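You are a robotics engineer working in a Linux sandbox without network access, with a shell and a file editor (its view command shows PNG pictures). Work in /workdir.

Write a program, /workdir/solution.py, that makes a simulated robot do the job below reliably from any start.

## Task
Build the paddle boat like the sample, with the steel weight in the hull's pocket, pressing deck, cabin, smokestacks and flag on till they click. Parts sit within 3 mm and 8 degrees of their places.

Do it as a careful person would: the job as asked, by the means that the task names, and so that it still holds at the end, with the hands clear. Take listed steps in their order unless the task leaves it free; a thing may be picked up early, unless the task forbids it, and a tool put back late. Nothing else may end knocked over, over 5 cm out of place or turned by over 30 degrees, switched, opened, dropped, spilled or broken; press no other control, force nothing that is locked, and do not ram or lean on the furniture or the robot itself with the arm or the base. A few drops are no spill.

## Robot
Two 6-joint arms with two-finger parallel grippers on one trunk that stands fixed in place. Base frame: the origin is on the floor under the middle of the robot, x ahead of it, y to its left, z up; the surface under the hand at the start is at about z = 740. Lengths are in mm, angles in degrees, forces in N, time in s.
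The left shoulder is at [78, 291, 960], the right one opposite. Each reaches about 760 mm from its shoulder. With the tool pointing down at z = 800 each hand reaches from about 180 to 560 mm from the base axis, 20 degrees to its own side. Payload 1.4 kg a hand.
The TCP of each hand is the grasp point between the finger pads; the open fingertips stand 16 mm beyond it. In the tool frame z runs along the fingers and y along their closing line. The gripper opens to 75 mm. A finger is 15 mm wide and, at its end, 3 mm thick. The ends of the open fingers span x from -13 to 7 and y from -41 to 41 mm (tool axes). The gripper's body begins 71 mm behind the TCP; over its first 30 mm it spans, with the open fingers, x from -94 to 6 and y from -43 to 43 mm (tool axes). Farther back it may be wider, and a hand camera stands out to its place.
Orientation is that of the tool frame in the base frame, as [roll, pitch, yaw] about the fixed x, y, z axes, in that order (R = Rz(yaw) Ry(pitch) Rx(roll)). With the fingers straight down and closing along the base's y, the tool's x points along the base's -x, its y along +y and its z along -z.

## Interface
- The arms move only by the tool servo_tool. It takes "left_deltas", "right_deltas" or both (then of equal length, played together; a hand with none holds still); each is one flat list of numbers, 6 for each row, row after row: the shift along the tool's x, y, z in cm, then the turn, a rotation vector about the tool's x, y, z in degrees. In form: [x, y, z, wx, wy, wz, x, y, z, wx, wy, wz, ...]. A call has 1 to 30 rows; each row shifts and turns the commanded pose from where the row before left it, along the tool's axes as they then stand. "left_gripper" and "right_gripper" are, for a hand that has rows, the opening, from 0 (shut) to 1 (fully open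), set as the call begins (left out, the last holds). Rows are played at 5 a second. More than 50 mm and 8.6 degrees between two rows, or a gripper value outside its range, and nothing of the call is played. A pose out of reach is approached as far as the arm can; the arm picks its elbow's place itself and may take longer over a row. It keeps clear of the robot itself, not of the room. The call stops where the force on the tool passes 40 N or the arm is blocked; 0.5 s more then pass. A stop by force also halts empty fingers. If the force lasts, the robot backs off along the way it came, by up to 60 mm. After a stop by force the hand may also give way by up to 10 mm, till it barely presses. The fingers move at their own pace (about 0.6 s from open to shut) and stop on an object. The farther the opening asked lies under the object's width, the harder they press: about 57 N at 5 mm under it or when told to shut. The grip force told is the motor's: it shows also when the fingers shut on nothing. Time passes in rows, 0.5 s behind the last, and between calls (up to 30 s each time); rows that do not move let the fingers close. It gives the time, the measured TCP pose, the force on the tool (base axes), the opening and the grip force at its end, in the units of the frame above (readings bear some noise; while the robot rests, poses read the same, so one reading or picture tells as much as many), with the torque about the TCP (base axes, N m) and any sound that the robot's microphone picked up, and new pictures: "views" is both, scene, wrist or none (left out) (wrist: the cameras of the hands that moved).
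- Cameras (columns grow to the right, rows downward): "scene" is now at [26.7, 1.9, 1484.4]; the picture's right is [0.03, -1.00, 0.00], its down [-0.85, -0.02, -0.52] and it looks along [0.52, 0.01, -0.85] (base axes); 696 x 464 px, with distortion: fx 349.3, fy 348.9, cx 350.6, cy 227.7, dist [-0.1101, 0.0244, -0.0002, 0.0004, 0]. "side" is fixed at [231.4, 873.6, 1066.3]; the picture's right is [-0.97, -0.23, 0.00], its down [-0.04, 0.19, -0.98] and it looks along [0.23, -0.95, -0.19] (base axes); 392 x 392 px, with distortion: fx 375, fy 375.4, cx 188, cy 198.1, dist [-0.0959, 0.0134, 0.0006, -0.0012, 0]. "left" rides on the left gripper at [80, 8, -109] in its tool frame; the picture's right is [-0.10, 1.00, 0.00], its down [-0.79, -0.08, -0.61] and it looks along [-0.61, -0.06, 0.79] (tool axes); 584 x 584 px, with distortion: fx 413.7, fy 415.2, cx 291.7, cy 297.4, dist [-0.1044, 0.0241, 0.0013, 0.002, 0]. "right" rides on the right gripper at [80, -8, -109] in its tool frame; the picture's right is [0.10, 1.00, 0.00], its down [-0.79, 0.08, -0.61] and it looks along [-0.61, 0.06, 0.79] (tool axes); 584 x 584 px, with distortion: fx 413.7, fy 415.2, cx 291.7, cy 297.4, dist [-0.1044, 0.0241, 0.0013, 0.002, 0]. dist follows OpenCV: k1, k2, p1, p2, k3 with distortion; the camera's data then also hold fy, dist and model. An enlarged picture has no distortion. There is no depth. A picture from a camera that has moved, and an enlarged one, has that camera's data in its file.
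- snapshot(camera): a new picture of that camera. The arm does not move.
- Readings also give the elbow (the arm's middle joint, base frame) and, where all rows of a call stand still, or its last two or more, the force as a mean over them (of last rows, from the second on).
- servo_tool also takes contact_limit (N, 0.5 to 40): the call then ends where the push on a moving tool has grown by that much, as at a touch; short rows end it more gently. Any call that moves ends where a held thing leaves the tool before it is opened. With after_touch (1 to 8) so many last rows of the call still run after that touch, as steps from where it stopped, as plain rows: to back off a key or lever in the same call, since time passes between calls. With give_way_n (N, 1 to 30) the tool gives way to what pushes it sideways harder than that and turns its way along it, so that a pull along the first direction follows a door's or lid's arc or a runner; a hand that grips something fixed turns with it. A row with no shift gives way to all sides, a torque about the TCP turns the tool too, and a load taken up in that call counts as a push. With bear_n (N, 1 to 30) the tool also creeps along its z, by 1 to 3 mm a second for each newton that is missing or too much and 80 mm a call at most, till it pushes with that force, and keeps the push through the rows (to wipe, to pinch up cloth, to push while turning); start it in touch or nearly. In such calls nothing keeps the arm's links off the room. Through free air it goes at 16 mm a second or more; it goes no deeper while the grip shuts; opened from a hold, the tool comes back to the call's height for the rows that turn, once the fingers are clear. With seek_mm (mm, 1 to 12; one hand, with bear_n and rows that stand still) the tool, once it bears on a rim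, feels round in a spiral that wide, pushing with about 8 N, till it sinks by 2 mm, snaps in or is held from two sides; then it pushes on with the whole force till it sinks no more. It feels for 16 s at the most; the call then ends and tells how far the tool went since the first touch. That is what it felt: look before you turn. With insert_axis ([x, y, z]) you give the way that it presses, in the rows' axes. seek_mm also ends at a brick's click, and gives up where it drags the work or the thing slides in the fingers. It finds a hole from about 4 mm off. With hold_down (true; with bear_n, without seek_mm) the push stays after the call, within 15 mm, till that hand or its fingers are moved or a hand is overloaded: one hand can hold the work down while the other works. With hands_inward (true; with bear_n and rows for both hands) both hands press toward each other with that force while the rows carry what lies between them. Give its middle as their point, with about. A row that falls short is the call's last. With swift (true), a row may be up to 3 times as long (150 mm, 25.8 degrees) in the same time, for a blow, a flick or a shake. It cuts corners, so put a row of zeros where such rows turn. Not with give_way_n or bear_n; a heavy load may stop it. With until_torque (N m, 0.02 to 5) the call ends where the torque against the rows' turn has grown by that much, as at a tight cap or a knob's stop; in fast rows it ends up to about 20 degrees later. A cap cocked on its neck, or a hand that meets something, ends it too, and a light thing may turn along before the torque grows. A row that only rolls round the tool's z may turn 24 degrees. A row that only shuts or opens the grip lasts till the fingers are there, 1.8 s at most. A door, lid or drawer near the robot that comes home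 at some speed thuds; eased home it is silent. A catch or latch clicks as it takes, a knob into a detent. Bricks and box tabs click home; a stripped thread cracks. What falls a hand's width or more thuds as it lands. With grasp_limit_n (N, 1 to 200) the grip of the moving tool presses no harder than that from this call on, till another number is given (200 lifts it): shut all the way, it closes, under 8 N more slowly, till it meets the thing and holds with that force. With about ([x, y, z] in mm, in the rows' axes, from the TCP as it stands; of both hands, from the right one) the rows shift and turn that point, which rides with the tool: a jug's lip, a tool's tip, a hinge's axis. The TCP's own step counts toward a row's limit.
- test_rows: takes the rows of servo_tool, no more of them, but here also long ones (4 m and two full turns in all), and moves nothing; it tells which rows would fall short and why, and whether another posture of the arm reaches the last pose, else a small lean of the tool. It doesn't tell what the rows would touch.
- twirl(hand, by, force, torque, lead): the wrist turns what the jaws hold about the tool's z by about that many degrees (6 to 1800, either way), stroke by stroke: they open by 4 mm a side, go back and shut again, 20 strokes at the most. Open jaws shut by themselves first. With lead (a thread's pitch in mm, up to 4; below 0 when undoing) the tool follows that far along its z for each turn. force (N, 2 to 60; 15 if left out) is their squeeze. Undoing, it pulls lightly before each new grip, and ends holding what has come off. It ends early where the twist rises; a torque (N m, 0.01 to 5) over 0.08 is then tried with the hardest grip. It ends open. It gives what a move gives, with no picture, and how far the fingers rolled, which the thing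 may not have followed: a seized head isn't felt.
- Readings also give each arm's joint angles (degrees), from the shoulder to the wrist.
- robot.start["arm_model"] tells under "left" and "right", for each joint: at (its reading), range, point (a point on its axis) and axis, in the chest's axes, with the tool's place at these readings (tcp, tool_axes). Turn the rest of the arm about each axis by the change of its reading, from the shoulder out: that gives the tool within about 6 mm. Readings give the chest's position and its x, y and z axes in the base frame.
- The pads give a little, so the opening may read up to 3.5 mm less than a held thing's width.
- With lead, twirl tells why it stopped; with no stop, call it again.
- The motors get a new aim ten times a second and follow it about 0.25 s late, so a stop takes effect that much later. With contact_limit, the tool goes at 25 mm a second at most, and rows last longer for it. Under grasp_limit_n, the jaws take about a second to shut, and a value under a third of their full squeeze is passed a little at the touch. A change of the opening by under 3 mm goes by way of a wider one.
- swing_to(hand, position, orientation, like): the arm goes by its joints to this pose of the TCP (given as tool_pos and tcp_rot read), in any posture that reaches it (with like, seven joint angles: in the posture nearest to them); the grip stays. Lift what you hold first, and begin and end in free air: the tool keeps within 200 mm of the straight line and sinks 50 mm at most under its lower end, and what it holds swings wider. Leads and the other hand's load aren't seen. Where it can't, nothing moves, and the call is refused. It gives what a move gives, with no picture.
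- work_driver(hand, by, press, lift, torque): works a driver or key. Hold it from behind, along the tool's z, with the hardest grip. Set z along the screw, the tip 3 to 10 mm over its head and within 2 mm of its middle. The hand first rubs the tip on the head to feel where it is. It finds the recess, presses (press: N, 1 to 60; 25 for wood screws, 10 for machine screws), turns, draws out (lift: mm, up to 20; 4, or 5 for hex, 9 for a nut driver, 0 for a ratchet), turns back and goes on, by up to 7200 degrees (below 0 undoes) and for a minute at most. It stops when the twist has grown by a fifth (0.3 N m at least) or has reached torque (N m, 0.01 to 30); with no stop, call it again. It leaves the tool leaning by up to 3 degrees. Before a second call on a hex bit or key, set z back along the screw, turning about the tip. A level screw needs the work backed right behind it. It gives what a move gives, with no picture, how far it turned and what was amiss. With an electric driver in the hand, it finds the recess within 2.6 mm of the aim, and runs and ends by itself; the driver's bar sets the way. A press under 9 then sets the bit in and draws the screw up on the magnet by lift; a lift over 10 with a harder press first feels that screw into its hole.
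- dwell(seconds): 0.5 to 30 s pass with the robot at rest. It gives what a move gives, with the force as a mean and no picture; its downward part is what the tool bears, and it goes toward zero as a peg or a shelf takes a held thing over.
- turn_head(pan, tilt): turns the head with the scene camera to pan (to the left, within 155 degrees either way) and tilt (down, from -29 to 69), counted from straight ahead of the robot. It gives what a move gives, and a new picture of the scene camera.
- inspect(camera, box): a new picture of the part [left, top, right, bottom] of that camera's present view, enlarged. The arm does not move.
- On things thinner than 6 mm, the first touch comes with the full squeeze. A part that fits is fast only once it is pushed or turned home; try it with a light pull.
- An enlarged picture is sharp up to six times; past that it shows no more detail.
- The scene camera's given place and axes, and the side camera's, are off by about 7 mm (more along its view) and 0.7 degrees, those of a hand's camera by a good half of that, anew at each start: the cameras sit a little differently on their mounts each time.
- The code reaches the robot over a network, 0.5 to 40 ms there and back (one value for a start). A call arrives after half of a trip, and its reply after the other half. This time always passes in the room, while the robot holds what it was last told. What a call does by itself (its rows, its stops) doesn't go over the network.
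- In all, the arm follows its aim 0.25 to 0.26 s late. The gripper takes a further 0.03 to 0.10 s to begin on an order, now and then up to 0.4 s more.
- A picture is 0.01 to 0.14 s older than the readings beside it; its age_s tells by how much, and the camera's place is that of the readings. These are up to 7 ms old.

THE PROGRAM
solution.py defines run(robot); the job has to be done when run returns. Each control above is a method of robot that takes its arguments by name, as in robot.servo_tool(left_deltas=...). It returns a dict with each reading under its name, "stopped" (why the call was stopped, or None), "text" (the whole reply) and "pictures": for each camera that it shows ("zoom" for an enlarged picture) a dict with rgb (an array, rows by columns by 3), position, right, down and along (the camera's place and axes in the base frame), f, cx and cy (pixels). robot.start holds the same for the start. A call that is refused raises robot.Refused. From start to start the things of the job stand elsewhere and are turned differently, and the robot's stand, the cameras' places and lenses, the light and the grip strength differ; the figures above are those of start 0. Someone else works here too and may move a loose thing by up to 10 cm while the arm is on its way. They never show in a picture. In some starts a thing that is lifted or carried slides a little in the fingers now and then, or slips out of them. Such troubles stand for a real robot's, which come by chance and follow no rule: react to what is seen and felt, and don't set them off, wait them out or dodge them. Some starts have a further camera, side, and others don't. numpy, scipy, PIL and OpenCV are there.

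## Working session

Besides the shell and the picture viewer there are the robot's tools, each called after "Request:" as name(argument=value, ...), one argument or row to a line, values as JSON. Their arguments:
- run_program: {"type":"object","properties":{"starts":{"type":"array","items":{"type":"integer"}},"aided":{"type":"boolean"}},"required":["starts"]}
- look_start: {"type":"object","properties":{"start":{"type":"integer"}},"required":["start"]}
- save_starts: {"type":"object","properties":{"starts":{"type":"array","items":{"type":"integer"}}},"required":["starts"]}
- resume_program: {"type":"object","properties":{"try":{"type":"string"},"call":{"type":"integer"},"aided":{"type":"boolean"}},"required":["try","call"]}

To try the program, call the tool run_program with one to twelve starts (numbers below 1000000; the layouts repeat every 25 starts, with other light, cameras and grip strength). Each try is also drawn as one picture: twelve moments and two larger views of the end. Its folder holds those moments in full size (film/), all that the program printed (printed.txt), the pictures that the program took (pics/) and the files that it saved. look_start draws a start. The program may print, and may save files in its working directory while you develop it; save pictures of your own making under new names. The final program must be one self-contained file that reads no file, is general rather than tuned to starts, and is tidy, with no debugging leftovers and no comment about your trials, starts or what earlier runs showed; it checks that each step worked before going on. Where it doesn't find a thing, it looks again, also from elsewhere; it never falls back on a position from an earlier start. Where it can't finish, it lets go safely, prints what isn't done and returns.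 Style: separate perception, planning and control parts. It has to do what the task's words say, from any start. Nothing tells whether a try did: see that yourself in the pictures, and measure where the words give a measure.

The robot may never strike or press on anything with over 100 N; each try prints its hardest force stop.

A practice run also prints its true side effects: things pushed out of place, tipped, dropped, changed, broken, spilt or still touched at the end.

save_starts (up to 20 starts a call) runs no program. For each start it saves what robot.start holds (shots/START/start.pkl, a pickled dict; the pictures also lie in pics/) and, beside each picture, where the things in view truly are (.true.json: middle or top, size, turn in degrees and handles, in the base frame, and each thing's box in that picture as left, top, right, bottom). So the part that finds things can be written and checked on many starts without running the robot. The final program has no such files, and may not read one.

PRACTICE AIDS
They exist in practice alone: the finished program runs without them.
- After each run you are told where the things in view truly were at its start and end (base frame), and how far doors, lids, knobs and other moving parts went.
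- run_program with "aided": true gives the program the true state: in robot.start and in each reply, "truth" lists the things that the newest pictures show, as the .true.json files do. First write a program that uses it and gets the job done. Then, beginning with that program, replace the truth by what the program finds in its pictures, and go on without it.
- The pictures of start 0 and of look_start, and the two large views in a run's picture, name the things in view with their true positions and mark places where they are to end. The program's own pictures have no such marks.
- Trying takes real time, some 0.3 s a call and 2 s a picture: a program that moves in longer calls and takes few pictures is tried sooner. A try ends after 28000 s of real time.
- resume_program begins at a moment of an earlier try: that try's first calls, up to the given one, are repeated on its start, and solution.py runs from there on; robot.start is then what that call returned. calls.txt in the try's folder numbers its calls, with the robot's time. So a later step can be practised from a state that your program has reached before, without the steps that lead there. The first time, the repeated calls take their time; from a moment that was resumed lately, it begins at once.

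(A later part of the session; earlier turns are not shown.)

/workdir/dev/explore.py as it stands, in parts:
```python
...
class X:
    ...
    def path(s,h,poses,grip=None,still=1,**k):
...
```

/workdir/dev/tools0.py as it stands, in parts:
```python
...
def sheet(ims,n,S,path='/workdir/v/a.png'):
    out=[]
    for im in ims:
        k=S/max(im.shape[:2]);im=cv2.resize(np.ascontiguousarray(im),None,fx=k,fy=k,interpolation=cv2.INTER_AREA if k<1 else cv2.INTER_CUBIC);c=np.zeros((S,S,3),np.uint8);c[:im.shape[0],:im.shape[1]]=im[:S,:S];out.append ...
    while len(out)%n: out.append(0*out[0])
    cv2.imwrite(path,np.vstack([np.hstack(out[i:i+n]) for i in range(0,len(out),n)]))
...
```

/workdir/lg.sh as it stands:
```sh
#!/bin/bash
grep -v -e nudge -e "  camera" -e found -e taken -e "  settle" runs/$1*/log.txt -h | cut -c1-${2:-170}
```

```bash
cd /workdir; sed -i 's/-e "  settle"/-e "  settle" -e checkpoint/' lg.sh; ./lg.sh 018_start33 130 | sed -n '10,400p' | grep -v -e "sight.* 1\.00 " -e "sight.* 0\.9. " | head -75;  awk '$1>=100 && $1<=135' runs/018_start33/log.txt | grep -v -e taken | cut -c1-140 | head -70
```

```text
 23    50 boats 0.89 [1168.7]
 23    50 calibrated right 3 [-0.1  0.1  0.2  0.9 -1.2 -4.1  8.5 10.3 -1.3 -0.1 -1.  -0.3 -0.3 -0.1 -0.1 -0.   0.   0. ]
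 23    50 PLAN steel weight left 1.76 final True w 18 42.00 28.00 [ 29.6 -65.5   5.5] tilt [15. 15.]
 30    64 gripped 17.00 18
 33    71 sight steel weight 0.85 [ 1.2 -0.1 -0.8 -0.1 -0.3 -0.4] [75.4 88.3]
 45    82 lined 4.20 [ 0.2 -0.2  0.8  0.8 -0.  -0.4]
 47    84 sunk [0. 0.] [-0.6 -0.3  0.9 -1.1  0.1  0.3] [-3.7  0.9  0.8]
 49    86 lowered [-0.2  0.5  0.8 -0.3  0.   0.1] [ 7.6 -2.9  1.6]
 53    89 RESULT steel weight [0.4 0.4 0.1] 0.31 clicked False
 53    89 PLAN paddle wheel axle left 2.12 final True w 6 30.00 30.00 [-321.7 -104.    17.9] tilt [20.1 20. ]
 55    95 sight paddle wheel axle 0.04 [ 1.6 -0.5  0.  -0.  -0.  -1.6] [2.9]
 56    95 search paddle wheel axle [(np.float64(0.8870155124810762), array([-349.9, -119. ,   12.3]))]
 56    95 SETBACK the paddle wheel axle is not where it was
 56    95 PLAN paddle wheel axle left 2.83 final True w 6 30.00 30.00 [-349.9 -119.    12.3] tilt [28.7 20. ]
 63   103 gripped 4.60 6
 78   120 lined 10.04 [ 1.2 -2.4 -5.   6.5 -1.6 -0. ]
 90   132 lined 9.16 [ 0.8 -3.6 -4.2  8.  -0.7 -0. ]
102   144 lined 9.18 [ 0.7 -4.3 -4.2  8.2  1.1  0.1]
114   155 lined 8.84 [ 0.7 -5.7 -3.8  8.3  2.7 -0. ]
126   167 sight paddle wheel axle 0.87 [ 0.   0.1 -0.  -3.4  0.   0.1] [76.3 92.3 22.5]
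126   167 lined 8.43 [ 0.2 -6.4 -3.4  6.8  0.9 -0.2]
138   179 lined 9.96 [ 0.6 -5.2 -5.   3.9  0.5 -0.4]
140   181 sight paddle wheel axle 0.89 [ 0.   0.1  0.  -1.1 -0.  -0. ] [81.4 87.9]
140   181 sunk [0. 0.] [ 1.4  9.  19.6 -4.2 -0.7  0.3] [-4.5  3.5 11.6]
153   194 lined 8.48 [ 0.2 -6.2 -3.5  5.2  2.2 -0.2]
165   205 lined 9.22 [ 1.8 -4.7 -4.2  4.4  1.3 -0.5]
177   216 lined 8.70 [-0.2 -6.  -3.7  3.8  1.1 -0.1]
189   228 sight paddle wheel axle 0.87 [-0.   0.   0.  -0.6 -0.   0.1] [77.9  3.3]
189   228 lined 8.96 [ 1.6 -1.9 -4.   5.6  2.7  0. ]
201   239 sight paddle wheel axle 0.88 [-0.  -0.   0.  -0.5 -0.  -0. ] [79.  30.3]
201   239 lined 8.93 [-2.6 -4.2 -3.9  4.1  0.   0.1]
213   250 lined 9.18 [-1.2 -3.7 -4.2  3.9 -1.1 -0.2]
215   253 sight paddle wheel axle 0.89 [-0.   0.  -0.  -0.1  0.  -0.1] [79.8 93.9]
215   253 sunk [0. 0.] [ 3.1  9.3 18.9 -2.6  0.2  0.3] [-3.4  3.1  9.6]
228   265 sight paddle wheel axle 0.89 [ 0.   0.   0.  -0.2  0.   0. ] [80.7 75.7]
228   265 lined 8.03 [-1.3 -5.8 -3.   3.2 -1.2 -0.3]
240   276 sight paddle wheel axle 0.88 [-0.  -0.1  0.  -0.1 -0.   0.1] [78.8  3. ]
240   276 lined 8.49 [ 0.4 -1.2 -3.5  3.1 -0.8 -0.1]
251   286 sight paddle wheel axle 0.86 [-0.  -0.   0.  -0.1 -0.   0. ] [75.6  5.8]
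251   286 lined 8.26 [ 1.3 -2.6 -3.3  6.  -0.1 -0.4]
263   297 lined 9.81 [-2.5 -2.8 -4.8  3.4 -0.6  0.1]
275   308 sight paddle wheel axle 0.89 [ 0.   0.  -0.  -0.1 -0.   0. ] [81.2 30.8]
275   308 lined 9.15 [-1.5 -3.7 -4.2  3.8 -0.9 -0.1]
287   319 sight paddle wheel axle 0.89 [ 0.  -0.   0.  -0.2 -0.  -0. ] [79.9 24.2]
287   319 lined 9.49 [-0.8 -3.  -4.5  3.8 -1.4 -0.3]
289   322 sight paddle wheel axle 0.89 [-0.   0.1  0.  -0.  -0.  -0.1] [81.7 85.1]
289   322 sunk [0. 0.] [ 2.8  9.4 18.8 -2.4  0.8  0.5] [-3.6  2.6  9.7]
302   334 lined 8.68 [-2.1 -3.6 -3.7  2.4 -1.4 -0.4]
314   345 lined 8.09 [-1.6 -2.  -3.1  3.7 -0.8 -0.4]
325   355 sight paddle wheel axle 0.87 [-0. -0.  0. -0. -0. -0.] [77.   3.3]
325   355 lined 7.92 [ 0.8 -2.7 -2.9  5.7 -2.2 -0.5]
336   365 sight paddle wheel axle 0.88 [ 0. -0. -0. -0.  0.  0.] [77.2  4.3]
336   365 lined 7.06 [ 1.1 -3.3 -2.1  6.9 -1.8 -0.6]
348   376 lined 9.12 [-2.2 -4.  -4.1  3.  -1.8 -0.1]
360   387 lined 8.55 [-2.2 -3.1 -3.6  3.6 -1.4 -0. ]
362   390 sunk [0. 0.] [ 2.8  8.7 19.1 -2.1  0.8  0.3] [-3.5  2.   7.7]
375   402 lined 8.89 [-1.4 -4.8 -3.9  2.5 -1.5 -0.4]
387   413 sight paddle wheel axle 0.87 [ 0.  -0.   0.  -0.1 -0.   0.1] [77.1  7.9]
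387   413 lined 8.91 [ 1.2 -1.7 -3.9  4.1 -0.2 -0.3]
399   424 lined 9.72 [-2.2 -3.3 -4.7  2.8 -1.8 -0.1]
411   436 lined 9.30 [-1.2 -3.8 -4.3  3.3 -1.5 -0.3]
423   447 lined 9.42 [-2.  -2.9 -4.4  3.4 -2.1 -0.4]
435   458 lined 8.72 [-0.9 -4.  -3.7  3.5 -1.3 -0.4]
437   460 sunk [0. 0.] [ 2.1  9.1 19.  -2.4  0.8  0.6] [-4.   2.9 10.4]
450   473 lined 9.60 [-1.6 -2.9 -4.6  2.7 -1.2 -0.2]
462   484 lined 9.35 [-1.7 -2.8 -4.4  3.3 -1.9 -0.4]
474   495 lined 8.72 [-1.1 -4.  -3.7  3.6 -1.5 -0.6]
486   506 lined 9.40 [-1.4 -2.2 -4.4  3.4 -1.1 -0.2]
498   517 lined 8.44 [-0.7 -5.2 -3.4  3.  -1.2 -0.3]
510   528 lined 9.07 [-0.6 -1.2 -4.1  3.2 -2.  -0.5]
512   531 sunk [0. 0.] [ 3.3  7.3 19.9 -1.8  1.3  0.6] [-3.5  2.2  9. ]
525   543 lined 8.92 [-0.8 -4.1 -3.9  2.8 -1.2 -0.2]
537   554 lined 8.56 [-1.4 -2.3 -3.6  3.  -1.3 -0. ]
549   565 lined 9.75 [-1.8 -2.2 -4.8  2.3 -1.2 -0.2]
561   576 lined 9.24 [-1.5 -2.7 -4.2  3.4 -1.8 -0.3]
100   143     nudged [  0.  53.   0.  76. -33.  40.] [ -18.   56. -101.   88.  -33.   39.]
100   143     nudge [-0.1 -4.  -4.8  4.1  0.6 -0.1] [ 0.2  4.3  1.4  0.1 -1.7  1.3]
101   144     nudged [  0.  44.   0.  89. -51.   0.] [-30.  40. -70.  61. -92. -21.]
101   144     nudge [-0.3 -4.3 -4.2  4.7  1.2 -0. ] [ 0.4  4.4  1.1  0.5 -1.3  0.6]
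101   144   settle 10 [-0.3 -4.3 -4.2  4.7  1.2 -0. ]
102   144 sight paddle wheel axle 0.92 [-0.1  0.   0.1 -3.5 -0.  -0. ] [89.4 93.5]
102   144   camera [ 1.8  0.6 -0.  -0.   0.2  0.1]
102   144 lined 9.18 [ 0.7 -4.3 -4.2  8.2  1.1  0.1]
103   146     nudge [ 3.4 -2.5 -9.9  0.3 -1.  -0.2] [ 0.7  0.   1.1 -0.9 -0.4  0.5]
104   147     nudged [   0.  109.    0.   37. -138.   60.] [ -1.   9. -12.  18. -14.  14.]
104   147     nudge [  3.4  -2.5 -10.1   0.3  -1.   -0.2] [ 0.2  1.4  0.5  0.4 -1.6  0.9]
105   148     nudged [   0.  104.    0.   29. -125.   45.] [-20.  29. -50.  52. -47.  19.]
105   148     nudge [ 1.8 -2.1 -9.4  0.7 -0.6 -0.1] [ 0.3  2.2  0.6  0.2 -2.4  1.2]
106   149     nudged [  0.  97.   0.  34. -77.  28.] [-22.  14. -30.  37. -59.  11.]
106   149     nudge [ 1.1 -1.8 -9.   1.1 -0.2 -0. ] [ 0.3  3.   0.5  0.2 -2.5  1.4]
107   150     nudged [  0.  95.   0.  33. -52.  21.] [-16.  35. -62.  59. -39.   7.]
107   150     nudge [ 1.  -2.3 -8.3  1.5  0.1 -0.1] [ 0.2  3.6  0.8 -0.  -2.7  1.5]
108   151     nudged [  0.  85.   0.  46. -57.  18.] [-15.  48. -93.  93. -53.   3.]
108   151     nudge [ 0.5 -2.6 -7.6  2.1  0.3 -0. ] [ 0.2  4.   1.2 -0.2 -2.7  1.7]
109   152     nudged [  0.  76.   0.  57. -46.  19.] [ -16.   56. -102.  101.  -26.   28.]
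109   152     nudge [ 0.6 -3.3 -6.7  2.6  0.5 -0.3] [ 0.2  4.2  1.4 -0.2 -2.9  1.6]
110   152     nudged [  0.  63.   0.  70. -63.   0.] [ -37.   41.  -71.   60. -115.  -41.]
110   152     nudge [ 0.4 -3.9 -5.7  3.2  1.2  0.1] [ 0.4  4.4  1.1  0.3 -2.4  0.9]
111   153     nudged [  0.  50.   0.  89. -57.  43.] [-20.  52. -98.  90. -52.   4.]
111   153     nudge [ 0.3 -4.6 -5.1  3.7  1.4  0.1] [ 0.3  4.4  1.3  0.3 -2.4  1.3]
112   154     nudged [  0.  41.   0. 106. -63.  42.] [ -29.   51. -100.   99.  -68.   35.]
112   154     nudge [ 0.5 -5.2 -4.5  4.4  1.9 -0.1] [ 0.4  4.3  1.4  0.4 -2.4  1.3]
113   155     nudged [  0.  33.   0. 115. -79.  12.] [ -36.   35.  -64.   58. -107.    1.]
113   155     nudge [ 0.2 -5.6 -3.9  5.   2.7 -0. ] [ 0.5  4.3  1.1  1.  -2.1  1.4]
113   155   settle 10 [ 0.2 -5.6 -3.9  5.   2.7 -0. ]
114   155 sight paddle wheel axle 0.90 [-0.   0.1  0.1 -3.3 -0.   0.1] [84.9 94.2]
114   155   camera [ 1.5  0.3 -0.1 -0.   0.2  0.1]
114   155 lined 8.84 [ 0.7 -5.7 -3.8  8.3  2.7 -0. ]
115   158     nudge [  3.2  -3.8 -10.6  -0.2  -1.2  -0.3] [ 0.6  0.   1.1 -0.5 -0.9  0.2]
116   159     nudged [   0.  106.    0.   78. -154.   60.] [ -7.  11.  -5.   4. -27.   2.]
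116   159     nudge [  2.8  -3.8 -10.5  -0.2  -1.1  -0.3] [ 0.3  1.4  0.4  1.  -2.1  1. ]
117   160     nudged [   0.   97.    0.   76. -127.   57.] [ -38.   18.  -45.   67. -110.   20.]
117   160     nudge [ 0.9 -2.8 -9.8  0.5 -0.4  0.1] [ 0.5  2.2  0.6  1.1 -2.3  1.4]
118   160     nudged [  0.  95.   0.  66. -58.  42.] [-17.  17. -31.  42. -29.  38.]
118   160     nudge [ 1.3 -3.  -9.1  0.8 -0.  -0.3] [ 0.3  3.   0.5  1.3 -2.6  1.4]
119   162     nudged [  0.  87.   0.  65. -77.  14.] [-31.  35. -67.  70. -90.   0.]
119   162     nudge [ 1.1 -3.6 -8.2  1.4  0.5 -0.1] [ 0.4  3.5  0.8  1.3 -2.5  1.5]
120   162     nudged [  0.  75.   0.  80. -77.  25.] [-26.  11. -29.  41. -62.  29.]
120   162     nudge [ 1.4 -3.7 -7.9  1.9  1.1 -0.3] [ 0.4  4.1  0.5  1.7 -2.6  1.5]
121   163     nudged [  0.  72.   0.  78. -91.   0.] [ -22.   59. -121.  129.  -72.  -19.]
121   163     nudge [ 1.  -4.2 -7.1  2.7  1.3 -0.1] [ 0.3  4.2  1.4  1.1 -2.8  0.6]
122   164     nudged [  0.  60.   0.  94. -81.  34.] [ -41.   71.  -78.   41. -126.    1.]
122   164     nudge [-0.  -5.8 -4.   3.2  2.3  0.1] [ 0.5  4.1  1.2  1.7 -2.3  1. ]
123   165     nudged [  0.  18.   0. 146. -71.  47.] [-20.  23. -48.  51. -40.  31.]
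123   165     nudge [ 0.3 -6.3 -3.7  3.5  2.6 -0.1] [ 0.4  4.1  0.8  2.6 -2.7  1.1]
124   166     nudged [ 64.  16.   0. 148.   0.   0.] [  17.   58. -122.  139.   46.   -8.]
124   166     nudge [ 1.2 -6.8 -3.2  4.   2.1 -0.3] [ 0.9  3.7  1.5  2.7 -1.3  0.4]
125   167     nudged [ 59.   0.   0. 149.   0.   0.] [ 51. -13.   0.   3. 143. -21.]
125   167     nudge [ 2.4 -7.  -4.   3.5  0.9 -0.5] [ 1.   1.2  0.4  4.2 -1.8  0.3]
125   167   settle 10 [ 2.4 -7.  -4.   3.5  0.9 -0.5]
126   167 sight paddle wheel axle 0.87 [ 0.   0.1 -0.  -3.4  0.   0.1] [76.3 92.3 22.5]
126   167   camera [-0.6 -0.4 -0.4  0.  -0.2  0.2]
126   167 lined 8.43 [ 0.2 -6.4 -3.4  6.8  0.9 -0.2]
127   169     nudge [ 1.5 -4.3 -8.8 -0.7 -0.8 -0.5] [ 0.5 -0.1  0.8  0.5 -0.8  0.1]
128   170     nudged [   0.   76.    0.  115. -121.   34.] [ -5.   7.  -3.   9. -26.   9.]
128   170     nudge [ 1.2 -4.1 -8.7 -0.6 -0.7 -0.4] [ 0.2  1.1  0.3  1.5 -1.8  0.7]
129   171     nudged [  0.  70.   0. 106. -94.  25.] [-16.  10. -21.  30. -52.  -9.]
129   171     nudge [-0.3 -3.5 -8.2 -0.3 -0.4 -0.1] [ 0.2  1.7  0.3  2.3 -2.2  1. ]
130   172     nudged [  0.  68.   0. 102. -42.  33.] [ -8.  20. -40.  49. -20.  10.]
130   172     nudge [-0.9 -3.4 -7.7 -0.  -0.3  0. ] [ 0.1  2.2  0.5  2.8 -2.4  1.2]
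131   173     nudged [  0.  63.   0. 105. -21.  22.] [-31.  21. -61.  88. -70.   8.]
131   173     nudge [-0.5 -3.5 -7.3  0.7 -0.   0.1] [ 0.4  2.6  0.8  3.  -1.9  1.4]
132   174     nudged [  0.  58.   0. 103. -32.  30.] [ -1.  32. -67.  82.   1.  29.]
132   174     nudge [-0.7 -3.7 -6.7  1.  -0.  -0.2] [ 0.1  2.9  0.9  3.2 -2.3  1.4]
133   175     nudged [  0.  51.   0. 107. -37.   0.] [-11.  21. -50.  60. -29.  -9.]
```

```bash
cd /workdir; cat > ov.py <<'E'
import cv2,glob,sys
sys.path.insert(0,'dev')
from tools0 import sheet
ns=sys.argv[2:];ims=[cv2.imread(sorted(glob.glob('runs/%s*/o%03d*'%(sys.argv[1],int(n))))[0]) for n in ns]
sheet(ims,3 if len(ims)>4 else 2,450 if len(ims)>4 else 560)
E
ls runs/018_start33/o0[5-7]*; awk '$1>=55 && $1<=70' runs/018_start33/log.txt | grep -v -e taken | cut -c1-140; python ov.py 018_start33 55 58 60 66 78 126
```

```text
runs/018_start33/o050_steel_weight.jpg
runs/018_start33/o053_steel_weight.jpg
runs/018_start33/o055_paddle_wheel_axle.jpg
runs/018_start33/o056_search.jpg
runs/018_start33/o058_paddle_wheel_axle.jpg
runs/018_start33/o060_paddle_wheel_axle.jpg
runs/018_start33/o066_paddle_wheel_axle.jpg
runs/018_start33/o078_paddle_wheel_axle.jpg
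 55    95 sight paddle wheel axle 0.04 [ 1.6 -0.5  0.  -0.  -0.  -1.6] [2.9]
 56    95 search paddle wheel axle [(np.float64(0.8870155124810762), array([-349.9, -119. ,   12.3]))]
 56    95 SETBACK the paddle wheel axle is not where it was
 56    95 checkpoint cpu 12
 56    95 PLAN paddle wheel axle left 2.83 final True w 6 30.00 30.00 [-349.9 -119.    12.3] tilt [28.7 20. ]
 58    98 sight paddle wheel axle 0.91 [-0.2  0.2  0.2  0.  -1.9  0.1] [90.8]
 58    98   camera [ 0.  -0.   0.1  0.  -0.  -0. ]
 60    99 sight paddle wheel axle 0.92 [ 0.1 -0.3 -0.   0.  -3.6 -0.1] [91.3]
 60    99   camera [-0.  -0.1 -0.1  0.  -0.  -0. ]
 61   101     nudge [ 0.3 -2.   0.1 -0.1 -0.1  0.1] [ 0.3  0.5 -0.2 -0.6  0.4  0.2]
 62   102     nudged [  0.   0.   0.  52.   0. -14.] [ -4.  -1.   1.  50.  -1. -29.]
 62   102     nudge [ 0.1 -0.2  0.7  0.4 -0.1  0.4] [ 0.1  0.2 -0.1  0.3  0.1 -0. ]
 62   102   settle 1 [ 0.1 -0.2  0.7  0.4 -0.1  0.4]
 63   103 gripped 4.60 6
 66   109 sight paddle wheel axle 0.96 [ 0.4  0.5 -0.3  0.7 -0.1 -0.1] [96.2 93.3]
 66   109   camera [-0.8  0.2 -0.2 -0.1 -0.1 -0.3]
 67   111     nudge [-0.5  0.6 -9.1  0.7 -0.4  0.3] [-0.   1.5 -0.1 -1.1  0.1 -0. ]
 68   112     nudged [  0. 104.   0.   0.  39.  45.] [-10.  23. -40.  40.   4.   1.]
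 68   112     nudge [-0.5  0.5 -8.8  0.9 -0.4  0.3] [ 0.1  2.3  0.4 -0.7  0.7  0.8]
 69   113     nudged [  0. 100.   0.   0.  35.  41.] [  2.  10. -10.  10.  25.  37.]
 69   113     nudge [-0.2  0.3 -8.3  0.8 -0.5  0. ] [ 0.   3.2  0.2 -0.3  0.8  0.9]
 70   114     nudged [ 0. 94.  0.  0.  0.  0.] [ -5.  56. -92.  80.  -6.  -6.]
 70   114     nudge [-0.1  0.3 -7.4  1.1 -0.6 -0. ] [ 0.1  3.5  1.  -0.9  0.3  0.3]
```

View /workdir/v/a.png

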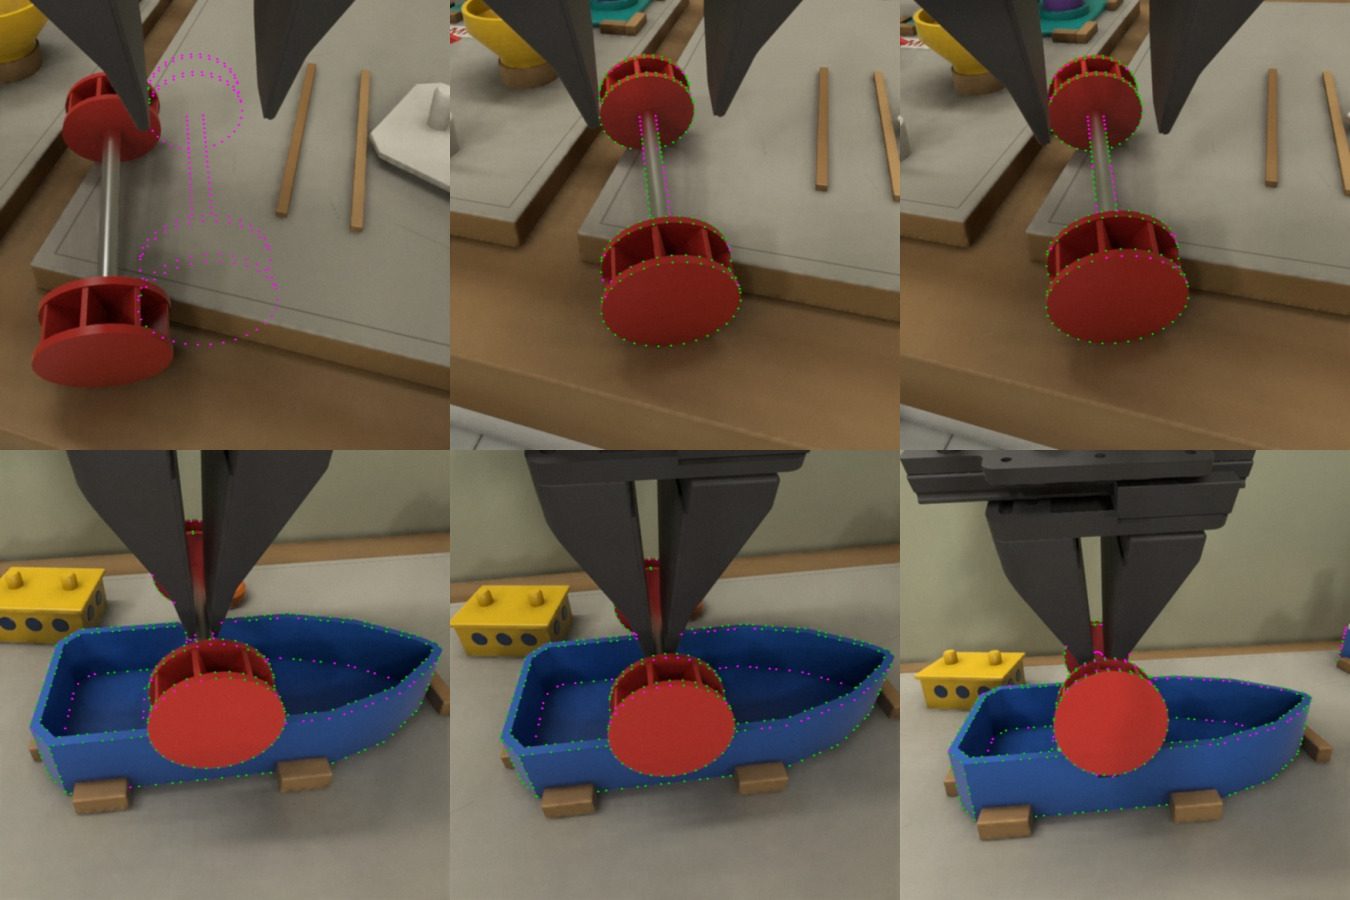

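```bash
cd /workdir; ./lg.sh 018_start54 130 | sed -n '10,400p' | grep -v -e "sight.* 1\.00 " -e "sight.* 0\.9. " | head -70; ls runs/018_start54/o*ring* | head -3
```

```text
 23    54 boats 0.80 [1117.2]
 23    54 calibrated right 3 [-0.1  0.  -0.1  0.3 -1.3  0.1  1.8 -4.7 -2.1 -0.1 -0.9 -0.2  0.  -0.1  0.  -0.1  0.1  0.1]
 23    54 PLAN steel weight left 4.14 final True w 40 64.00 64.00 [  20.9 -111.4    5.5] tilt [25. 25.]
 26    66 sight steel weight 0.02 [ 1.6  4.3  0.2  0.   0.  -2.6] [ 1.7 88.5]
 27    66 search steel weight [(np.float64(0.8187564883632243), array([ 62.6, -90.9,   5.4]))]
 27    66 SETBACK the steel weight is not where it was
 27    66 PLAN steel weight left 4.73 final True w 40 64.00 64.00 [ 62.6 -90.9   5.4] tilt [24.5 25. ]
 29    70 sight steel weight 0.64 [ 0.8  4.  -0.1 -0.1  0.1  0.3] [ 29.9 100. ]
 31    72 SETBACK the steel weight lies otherwise than planned
 31    72 PLAN steel weight left 4.77 final True w 18 42.00 28.00 [ 63.4 -74.9   5.6] tilt [34.9 35. ]
 38    83 gripped 16.80 18
 50    96 lined 5.56 [ 0.7 -0.3 -0.6  0.1  0.3  0.5]
 61   106 lined 2.29 [-0.5 -0.9  2.7  0.9  0.6 -0.4]
 66   109 sight steel weight 0.89 [ 0.  0.  0. -0. -0.  0.] [80.1 85.2 83.7]
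 66   109 lined 3.14 [-0.2 -0.7  1.9  0.5  0.6  0.2]
 77   119 sight steel weight 0.88 [ 0.   0.   0.   0.  -0.   0.1] [78.  88.5 87.1]
 77   119 lined 2.58 [ 0.  -0.1  2.4  0.2  1.  -0.5]
 79   120 sight steel weight 0.88 [ 0.  0. -0.  0.  0.  0.] [76.5 82.4 90.2]
 79   120 sunk [0. 0.] [-0.1  0.   4.5 -0.2 -1.1  0.7] [ 3.3 -0.6  3.5]
 81   122 sight steel weight 0.89 [-0.  0. -0.  0.  0. -0.] [78.1 83.  90.7]
 81   122 sunk [0. 0.] [-0.1  0.1  4.5 -0.3 -1.1  0.7] [ 1.1 -0.9  4.7]
 94   134 lined 0.27 [ 0.2  0.9  4.7  0.7  0.  -0.3]
106   144 lined 1.21 [-0.5 -1.1  3.8 -0.   0.2  0. ]
116   153 lined 3.76 [-0.2 -0.2  1.2  0.1  0.2  0.4]
118   155 sunk [0.4 0. ] [ 0.3 -0.6  0.2 -0.3 -0.1 -0.3] [-10.6   1.6   1.3]
120   156 lowered [ 0.2  0.2  0.2 -0.1 -0.2 -0.1] [ 5.6 -1.7  0. ]
124   160 sight steel weight 0.84 [0.4 0.  0.  0.  1.3 0.1] [51.7 82.1 72.4]
124   160 RESULT steel weight [1.  0.2 0.2] 1.11 clicked False
124   160 PLAN paddle wheel axle left 3.37 final True w 6 30.00 30.00 [-259.8  -94.3   17.7] tilt [27. 25.]
132   172 gripped 4.50 6
137   180 lined 5.12 [ 0.7 -0.2 -0.1  0.4 -0.3 -0.1]
139   182 sunk [0. 0.] [-1.1 -0.6  7.2 -0.5  0.4  0.1] [-3.8  1.2  0.9]
141   183 lowered [-0.2  0.  -0.5 -0.2  0.1  0. ] [ 5.  -3.2  4. ]
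145   187 RESULT paddle wheel axle [-0.4  0.1 -0.5] 0.09 clicked False
145   187 PLAN deck left 3.55 final False w 44 68.00 68.00 [-175.7  103.8   11.7] tilt [39.6 40. ]
152   196 gripped 42.70 44
159   206 PLAN deck left 4.67 final True w 28 52.00 52.00 [-195.1   45.6   12.2] tilt [20. 20.]
166   219 gripped 26.90 28
174   234 lined 4.63 [ 0.5 -0.8  0.4 -0.1 -0.3 -0. ]
178   237 sight deck 0.89 [-0. -0.  0. -0. -0.  0.] [88.6 92.2]
178   237 lined 1.53 [-0.2 -0.3  3.5 -0.5  0.1 -0. ]
180   239 sight deck 0.86 [-0.   0.  -0.   0.  -0.1  0. ] [86.3 81.5]
180   239 sunk [0. 0.] [-0.1 -0.5  2.1  0.3 -0.1  0. ] [-9.4  2.5  0.4]
182   240 sight deck 0.85 [-0.   0.   0.   0.  -0.1  0. ] [85.3 82.3]
182   240 sunk [0. 0.] [ 0.1 -0.   1.   0.1 -0.1  0. ] [-9.4  2.6  1.2]
183   242 lowered [-0.2 -0.5 -1.4 -0.1  0.1 -0. ] [ 3.1 -0.9  1.7]
184   243 >> heard: snap
184   243 pushed 3.00 [ 0.1  0.   0.2  0.   0.1 -0. ] [ 7.4 -2.2  3.7]
186   244 sight deck 0.87 [ 0.   0.  -0.  -0.  -0.1 -0. ] [86.6 79.7]
189   247 sight deck 0.84 [ 0.2 -0.  -0.   0.   0.3  0. ] [83.8 75.9]
189   247 RESULT deck [ 0.3 -0.2 -0.2] 0.08 clicked True
189   247 PLAN life ring left 4.42 final True w 28 52.00 44.00 [18.4 72.7  5. ] tilt [39.9 40. ]
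191   256 sight life ring 0.63 [ 0.4 -0.   0.   0.1 -0.   0. ] [100.   59.1]
193   258 sight life ring 0.00 [0. 0. 0. 0. 0. 0.] [62.5]
194   258 search life ring []
194   258 SETBACK the life ring is not where it was
200   264 head 0.95
200   264 PLAN life ring left 5.02 final True w 28 52.00 44.00 [18.7 73.1  5. ] tilt [39.9 40. ]
202   274 sight life ring 0.60 [ 0.  -0.4 -0.   0.  -0.   0. ] [100.   49.7]
204   276 sight life ring 0.43 [ 0.1 -0.   0.   0.  -0.   0. ] [100.   60.9]
205   276 search life ring []
205   276 SETBACK the life ring is not where it was
211   282 head 0.95
211   282 PLAN life ring left 5.63 final True w 28 52.00 44.00 [18.7 73.1  5. ] tilt [39.9 40. ]
213   290 sight life ring 0.57 [-0.2 -0.4 -0.   0.  -0.   0. ] [100.   63.2]
215   292 sight life ring 0.00 [0. 0. 0. 0. 0. 0.] [55.5]
216   292 search life ring []
216   292 SETBACK the life ring is not where it was
223   299 head 0.95
223   299 PLAN life ring left 6.23 final True w 28 52.00 44.00 [18.7 73.1  5. ] tilt [39.9 40. ]
runs/018_start54/o191_life_ring.jpg
runs/018_start54/o193_life_ring.jpg
runs/018_start54/o202_life_ring.jpg
```

```bash
cd /workdir; ./lg.sh 018_start55 130 | sed -n '10,400p' | grep -v -e "sight.* 1\.00 " -e "sight.* 0\.[789]. " | head -100
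```

```text
 23    49 boats 0.94 [1306.7   25.2]
 23    49 calibrated right 3 [ 0.   0.   0.1  0.8 -0.3  2.9 -3.9  4.6 -1.9  0.  -1.   0.1  0.1 -0.  -0.   0.1  0.   0. ]
 23    49 PLAN steel weight right 1.21 final True w 18 42.00 34.00 [-121.2  -92.5    5.5] tilt [14.9 15. ]
 31    61 gripped 17.20 18
 46    77 lined 5.74 [-0.7  0.5 -0.7  1.3  1.4  0.3]
 57    87 lined 5.04 [ 0.7 -0.8 -0.   1.8  1.6  0.1]
 68    96 lined 6.05 [ 0.3 -0.2 -1.   2.6  2.2 -0.5]
 79   106 lined 5.48 [-0.1  0.3 -0.5  3.6  3.  -0.1]
 90   116 lined 6.64 [-0.7  1.1 -1.6  4.9  3.9 -0.1]
101   126 lined 7.27 [-0.2  0.6 -2.3  5.4  4.2 -0.9]
103   128 sunk [0. 0.] [-0.3 -0.   4.5 -5.4 -4.2  0.9] [-4.9 -4.3  3. ]
105   129 sunk [0. 0.] [-0.4 -0.   4.5 -5.6 -4.3  1. ] [4.  1.8 4.1]
118   142 lined 5.03 [-0.5  0.1 -0.   0.8  0.7  0.4]
120   143 lined 6.21 [-0.2  0.1 -1.2  0.8  0.6 -0.2]
122   145 sunk [0.4 0. ] [ 0.7 -0.4  4.1 -1.  -0.7  0.4] [-5.7 -4.   0.8]
124   146 sunk [0.4 0. ] [ 0.7 -0.4  4.1 -1.1 -0.9  0.3] [-1.8 -2.1  3. ]
137   159 lined 6.75 [ 0.  -0.1 -1.8  1.4  1.1 -0.6]
148   168 lined 5.13 [ 0.4  0.  -0.1  2.3  1.6 -0.4]
159   178 lined 6.40 [ 0.4 -0.4 -1.4  3.1  2.3 -0.1]
170   188 lined 6.59 [-0.7  0.8 -1.6  4.3  3.2 -0.6]
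181   197 lined 4.76 [-0.5  0.4  0.2  5.   3.8 -0.2]
192   207 lined 3.47 [ 0.9 -1.1  1.5  5.   3.9 -0.9]
194   209 sunk [0.2 0.2] [-1.2  1.9  6.  -5.  -3.8  0.9] [-4.1 -1.8  3.1]
198   213 lined 5.25 [-0.3 -0.1 -0.2  0.6  0.7  0.2]
200   215 sunk [0.2 0.2] [ 0.3  0.5  4.  -0.6 -0.7 -0.2] [-5.8 -4.8  1.8]
202   216 sunk [0.2 0.2] [ 0.3  0.5  4.  -0.6 -0.7 -0.2] [-4.1 -2.4  1.7]
214   227 lined 4.46 [ 0.1  0.3  0.5  1.2  0.8 -0.1]
225   237 lined 5.75 [ 0.4 -1.3 -0.8  1.1  1.1 -0.4]
236   246 lined 4.86 [-0.1  0.4  0.1  1.8  1.5  0.2]
247   256 lined 5.73 [-0.3  0.1 -0.7  2.6  2.1 -0.2]
258   265 lined 3.62 [ 0.1  0.1  1.4  3.5  2.7 -0. ]
269   275 lined 4.66 [ 1.2 -2.   0.3  4.1  3.2 -0.4]
271   277 sunk [-0.4 -0.2] [-2.1  2.5  5.7 -4.  -3.1  0.4] [-6.  -5.1  0.9]
278   284 lined 6.00 [ 0.1  0.3 -1.   1.1  0.4  0.2]
280   286 sunk [-0.4 -0.2] [-0.2 -1.1  4.1 -1.3 -0.5 -0.2] [-3.4 -1.9  2.2]
282   287 sunk [-0.4 -0.2] [-0.2 -1.1  4.1 -1.3 -0.4 -0.2] [-4.1 -3.5  4.1]
287   292 lined 2.99 [-0.4 -0.6  2.   0.3  0.5 -0.2]
298   301 lined 4.03 [-0.5  0.5  1.   0.9  0.8 -0.4]
300   302 lined 4.17 [ 0.1  0.   0.8  0.8  0.7 -0.2]
302   304 sunk [-0.6  0. ] [-0.3 -0.3  0.6 -1.2 -0.9  0.1] [-7.2 -4.4  1.4]
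304   306 lowered [-0.5  0.6  0.2  0.1 -0.1 -0.1] [5.8 3.  0.4]
308   309 RESULT steel weight [-1.6  0.5 -0.7] 0.82 clicked False
308   309 PLAN paddle wheel axle left 1.20 final True w 6 30.00 30.00 [-361.3  -22.2   17.9] tilt [23.1 20. ]
315   322 gripped 4.70 6
316   323 SETBACK there is no free way
323   334 PLAN paddle wheel axle right 1.13 final True w 6 30.00 30.00 [-195.8  -40.8   17.9] tilt [33.1 15. ]
331   348 gripped 4.40 6
336   355 lined 6.90 [ 0.1 -0.9 -1.9  0.3  0.3 -0. ]
338   357 sunk [0. 0.] [-0.1  0.3  7.7 -0.7 -0.5  0.1] [-4.1 -2.8  0.1]
340   359 lowered [-0.8  1.3 -0.4  0.1  0.1  0. ] [ 5.9  4.7 -0.9]
343   361 lowered [-1.   1.5 -0.4  0.1  0.1  0.1] [-5.9 -4.   1.3]
346   364 lowered [ 0.9 -1.5 -0.6 -0.2 -0.1  0. ] [4.4 3.2 3.4]
349   367 lowered [-1.   1.9 -0.3  0.2  0.1  0.1] [5.6 4.3 0. ]
355   373 RESULT paddle wheel axle [-0.9  2.  -0.2] 0.17 clicked False
355   373 PLAN deck left 2.23 final False w 44 68.00 68.00 [-194.8   76.1   11.6] tilt [29.7 30. ]
363   390 gripped 42.90 44
370   401 PLAN deck left 2.05 final True w 28 52.00 44.00 [-195.9   42.5   12.7] tilt [20.1 20. ]
377   411 gripped 27.00 28
385   424 lined 5.00 [ 0.1 -1.4  0.   0.6 -0.5 -0. ]
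388   426 lined 4.50 [ 0.1  0.2  0.5  1.  -0.4  0. ]
390   428 sunk [0. 0.] [ 0.1  0.6  2.2 -0.9  0.3 -0.1] [-1.1  1.1  0.7]
391   429 >> heard: snap
392   429 sunk [0. 0.] [ 0.2  0.7  0.9 -0.8  0.3 -0.1] [ 7.4 -4.1  2. ]
393   430 lowered [ 0.1 -0.7 -0.5  0.1  0.2  0.1] [ 7.8 -5.1  0. ]
394   431 pushed 3.00 [ 0.7 -0.3  0.2  0.   0.   0.1] [ 7.5 -3.7  4.4]
395   432 pushed 5.00 [ 0.8 -0.3  0.3  0.  -0.   0.1] [-1.7  1.2  4.2]
396   433 pushed 7.00 [ 1.  -0.3  0.9  0.1 -0.1  0.1] [ 4.9 -3.5  7.3]
397   434 pushed 9.00 [ 1.5  0.4  2.   0.2 -0.1  0.1] [-5.6  3.2  8.4]
398   435 pushed 12.00 [ 2.   0.3  2.2  0.1 -0.3  0.1] [-2.3  1.9 10.6]
399   436 pushed 15.00 [ 2.6  0.7  3.5  0.1 -0.4  0.1] [ 7.5 -5.7 14.3]
400   437 pushed 19.00 [ 3.5  1.5  4.2  0.4 -0.6  0. ] [-3.2  2.6 17.2]
405   442 RESULT deck [-0.4  0.5  0.7] 0.13 clicked True
405   442 PLAN life ring left 1.21 final True w 28 52.00 52.00 [  43.7 -131.1    5. ] tilt [15. 15.]
411   452 gripped 25.00 28
416   459 lined 4.44 [ 0.2  0.6  0.6  0.7 -0.4 -0.2]
418   461 sunk [0. 0.] [-0.8 -1.3 13.2 -0.8  0.6  0.2] [-4.5  1.5 -0.4]
420   464 sight life ring 0.67 [-0.  -0.  -0.   0.   0.1  0. ] [56.3 65.8]
420   464 lowered [-0.4 -0.7  0.2 -0.3  0.4 -0.1] [ 1.5 -0.7  4. ]
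421   464 sight life ring 0.65 [-0.  -0.  -0.  -0.   0.1  0. ] [53.1 65.7]
424   467 RESULT life ring [-0.6 -0.8  0.3] 0.42 clicked False
424   467 PLAN cabin left 2.85 final True w 40 64.00 64.00 [-42.8  95.6  15.8] tilt [29.9 30. ]
434   478 gripped 39.00 40
441   490 lined 5.69 [ 0.4  0.1 -0.7  0.2 -0.1 -0.2]
443   492 sunk [0. 0.] [-0.5 -0.5 11.3 -0.2  0.1  0.2] [-4.1  3.   2.2]
445   493 sunk [0. 0.] [-0.  -0.2  4.7 -0.3  0.2  0.2] [-1.5  1.7  1.2]
446   495 >> heard: snap
446   495 lowered [-0.6 -0.4  0.1 -0.   0.1 -0. ] [ 3.2 -1.5  5. ]
451   500 RESULT cabin [ 0.6 -0.2  0. ] 0.61 clicked True
451   500 PLAN smokestack right 0.56 final True w 19 43.00 43.00 [ -60.2 -102.1   13.5] tilt [14.9 15. ]
454   509 sight smokestack 0.04 [-3.   6.6  0.3 -0.  -0.  -0. ] [ 4.5 31.3]
455   509 search smokestack [(np.float64(0.9050651164257764), array([-94. , -56.7,  13.3]))]
455   509 SETBACK the smokestack is not where it was
455   509 PLAN smokestack left 0.85 final True w 19 43.00 43.00 [-94.  -56.7  13.3] tilt [20. 20.]
464   524 gripped 17.70 19
471   532 lined 3.90 [-0.3  0.   1.1  0.2 -0.3  0.4]
473   534 sunk [0. 0.] [-0.  -0.5  6.8 -0.3  0.3 -0.4] [ 2.8 -0.9  0.3]
475   535 sunk [0. 0.] [-0.2 -0.3  1.7 -0.3  0.4 -0.4] [-3.7  1.7  0.5]
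476   537 lowered [-0.7 -0.4 -1.4 -0.4  0.2  0.1] [ 5.5 -5.8  1. ]
477   538 >> heard: snap
477   538 pushed 3.00 [-0.3  0.1  0.1 -0.3  0.2  0.1] [ 0.5 -0.4  2.6]
```

```bash
cd /workdir; ls; ls dev; wc -l dev/*.py; cat solution.py; cat build.py; cat dev/head.txt
```

```text
all_truth.txt
bench.py
build.py
cal.pkl
dev
dev_solution.py
final.py
fing.pkl
lg.sh
mont.py
ov.py
pics
runs
shots
solution.py
start0
t1.py
t10.py
t11.py
t12.py
t13.py
t2.py
t3.py
t4.py
t5.py
t6.py
t7.py
t8.py
t9.py
tv.py
v
__pycache__
arm.py
devlog.py
explore.py
eyes.py
fit.py
geom.py
head.txt
kin.py
kin0.py
models.py
plan.py
pm.py
scene.py
see.py
shapes.py
task.py
tools0.py
truth.py
   210 dev/arm.py
    61 dev/devlog.py
    52 dev/explore.py
   192 dev/eyes.py
   252 dev/fit.py
    83 dev/geom.py
   156 dev/kin.py
    21 dev/kin0.py
   229 dev/models.py
   360 dev/plan.py
    85 dev/pm.py
    88 dev/scene.py
   260 dev/see.py
   175 dev/shapes.py
   285 dev/task.py
    59 dev/tools0.py
    18 dev/truth.py
  2586 total
import sys;sys.path.insert(0,'/workdir/dev')
from task import *
RESUME=None
def run(robot):
    b=Builder(robot)
    if RESUME: resume(b,'/workdir/runs/'+RESUME)
    b.build()
import re
ORDER=[("Geometry",["geom"]),("The arms' kinematics",["kin"]),("Models of the things",["shapes","models"]),("Perception",["fit","scene","see","eyes"]),("Planning",["plan"]),("Control",["arm"]),("The job",["task"])]
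HEAD=open('dev/head.txt').read()
out=[HEAD.rstrip()]
for title,mods in ORDER:
    first=True
    for m in mods:
        L=[];dedent=False
        for l in open(f'dev/{m}.py').read().split('\n'):
            if re.match(r'(import |from \S+ import )',l): continue
            if l.endswith('# dev'):
                dedent=l.split('#')[0].rstrip().endswith(':');continue
            if dedent: l=l[4:];dedent=False
            L.append(l)
        t='\n'.join(L).strip('\n')
        out.append((f'# ---- {title} '.ljust(120,'-')+'\n\n' if first else '')+t);first=False
open('final.py','w').write('\n\n\n'.join(out)+'\n')
"""Builds the paddle boat.

The head camera finds the hull and the loose parts by fitting shape models to its picture. The hands' cameras then tell
where the soft arms truly are. Each part is grasped, lined up over its fit by sight, lowered, pressed till it clicks if
it is one that does, and checked once it has been let go. Lengths are in mm, angles in degrees and forces in N.
"""
from dataclasses import dataclass
from functools import cached_property, lru_cache

import cv2
import numpy as np
from scipy.spatial import ConvexHull
```

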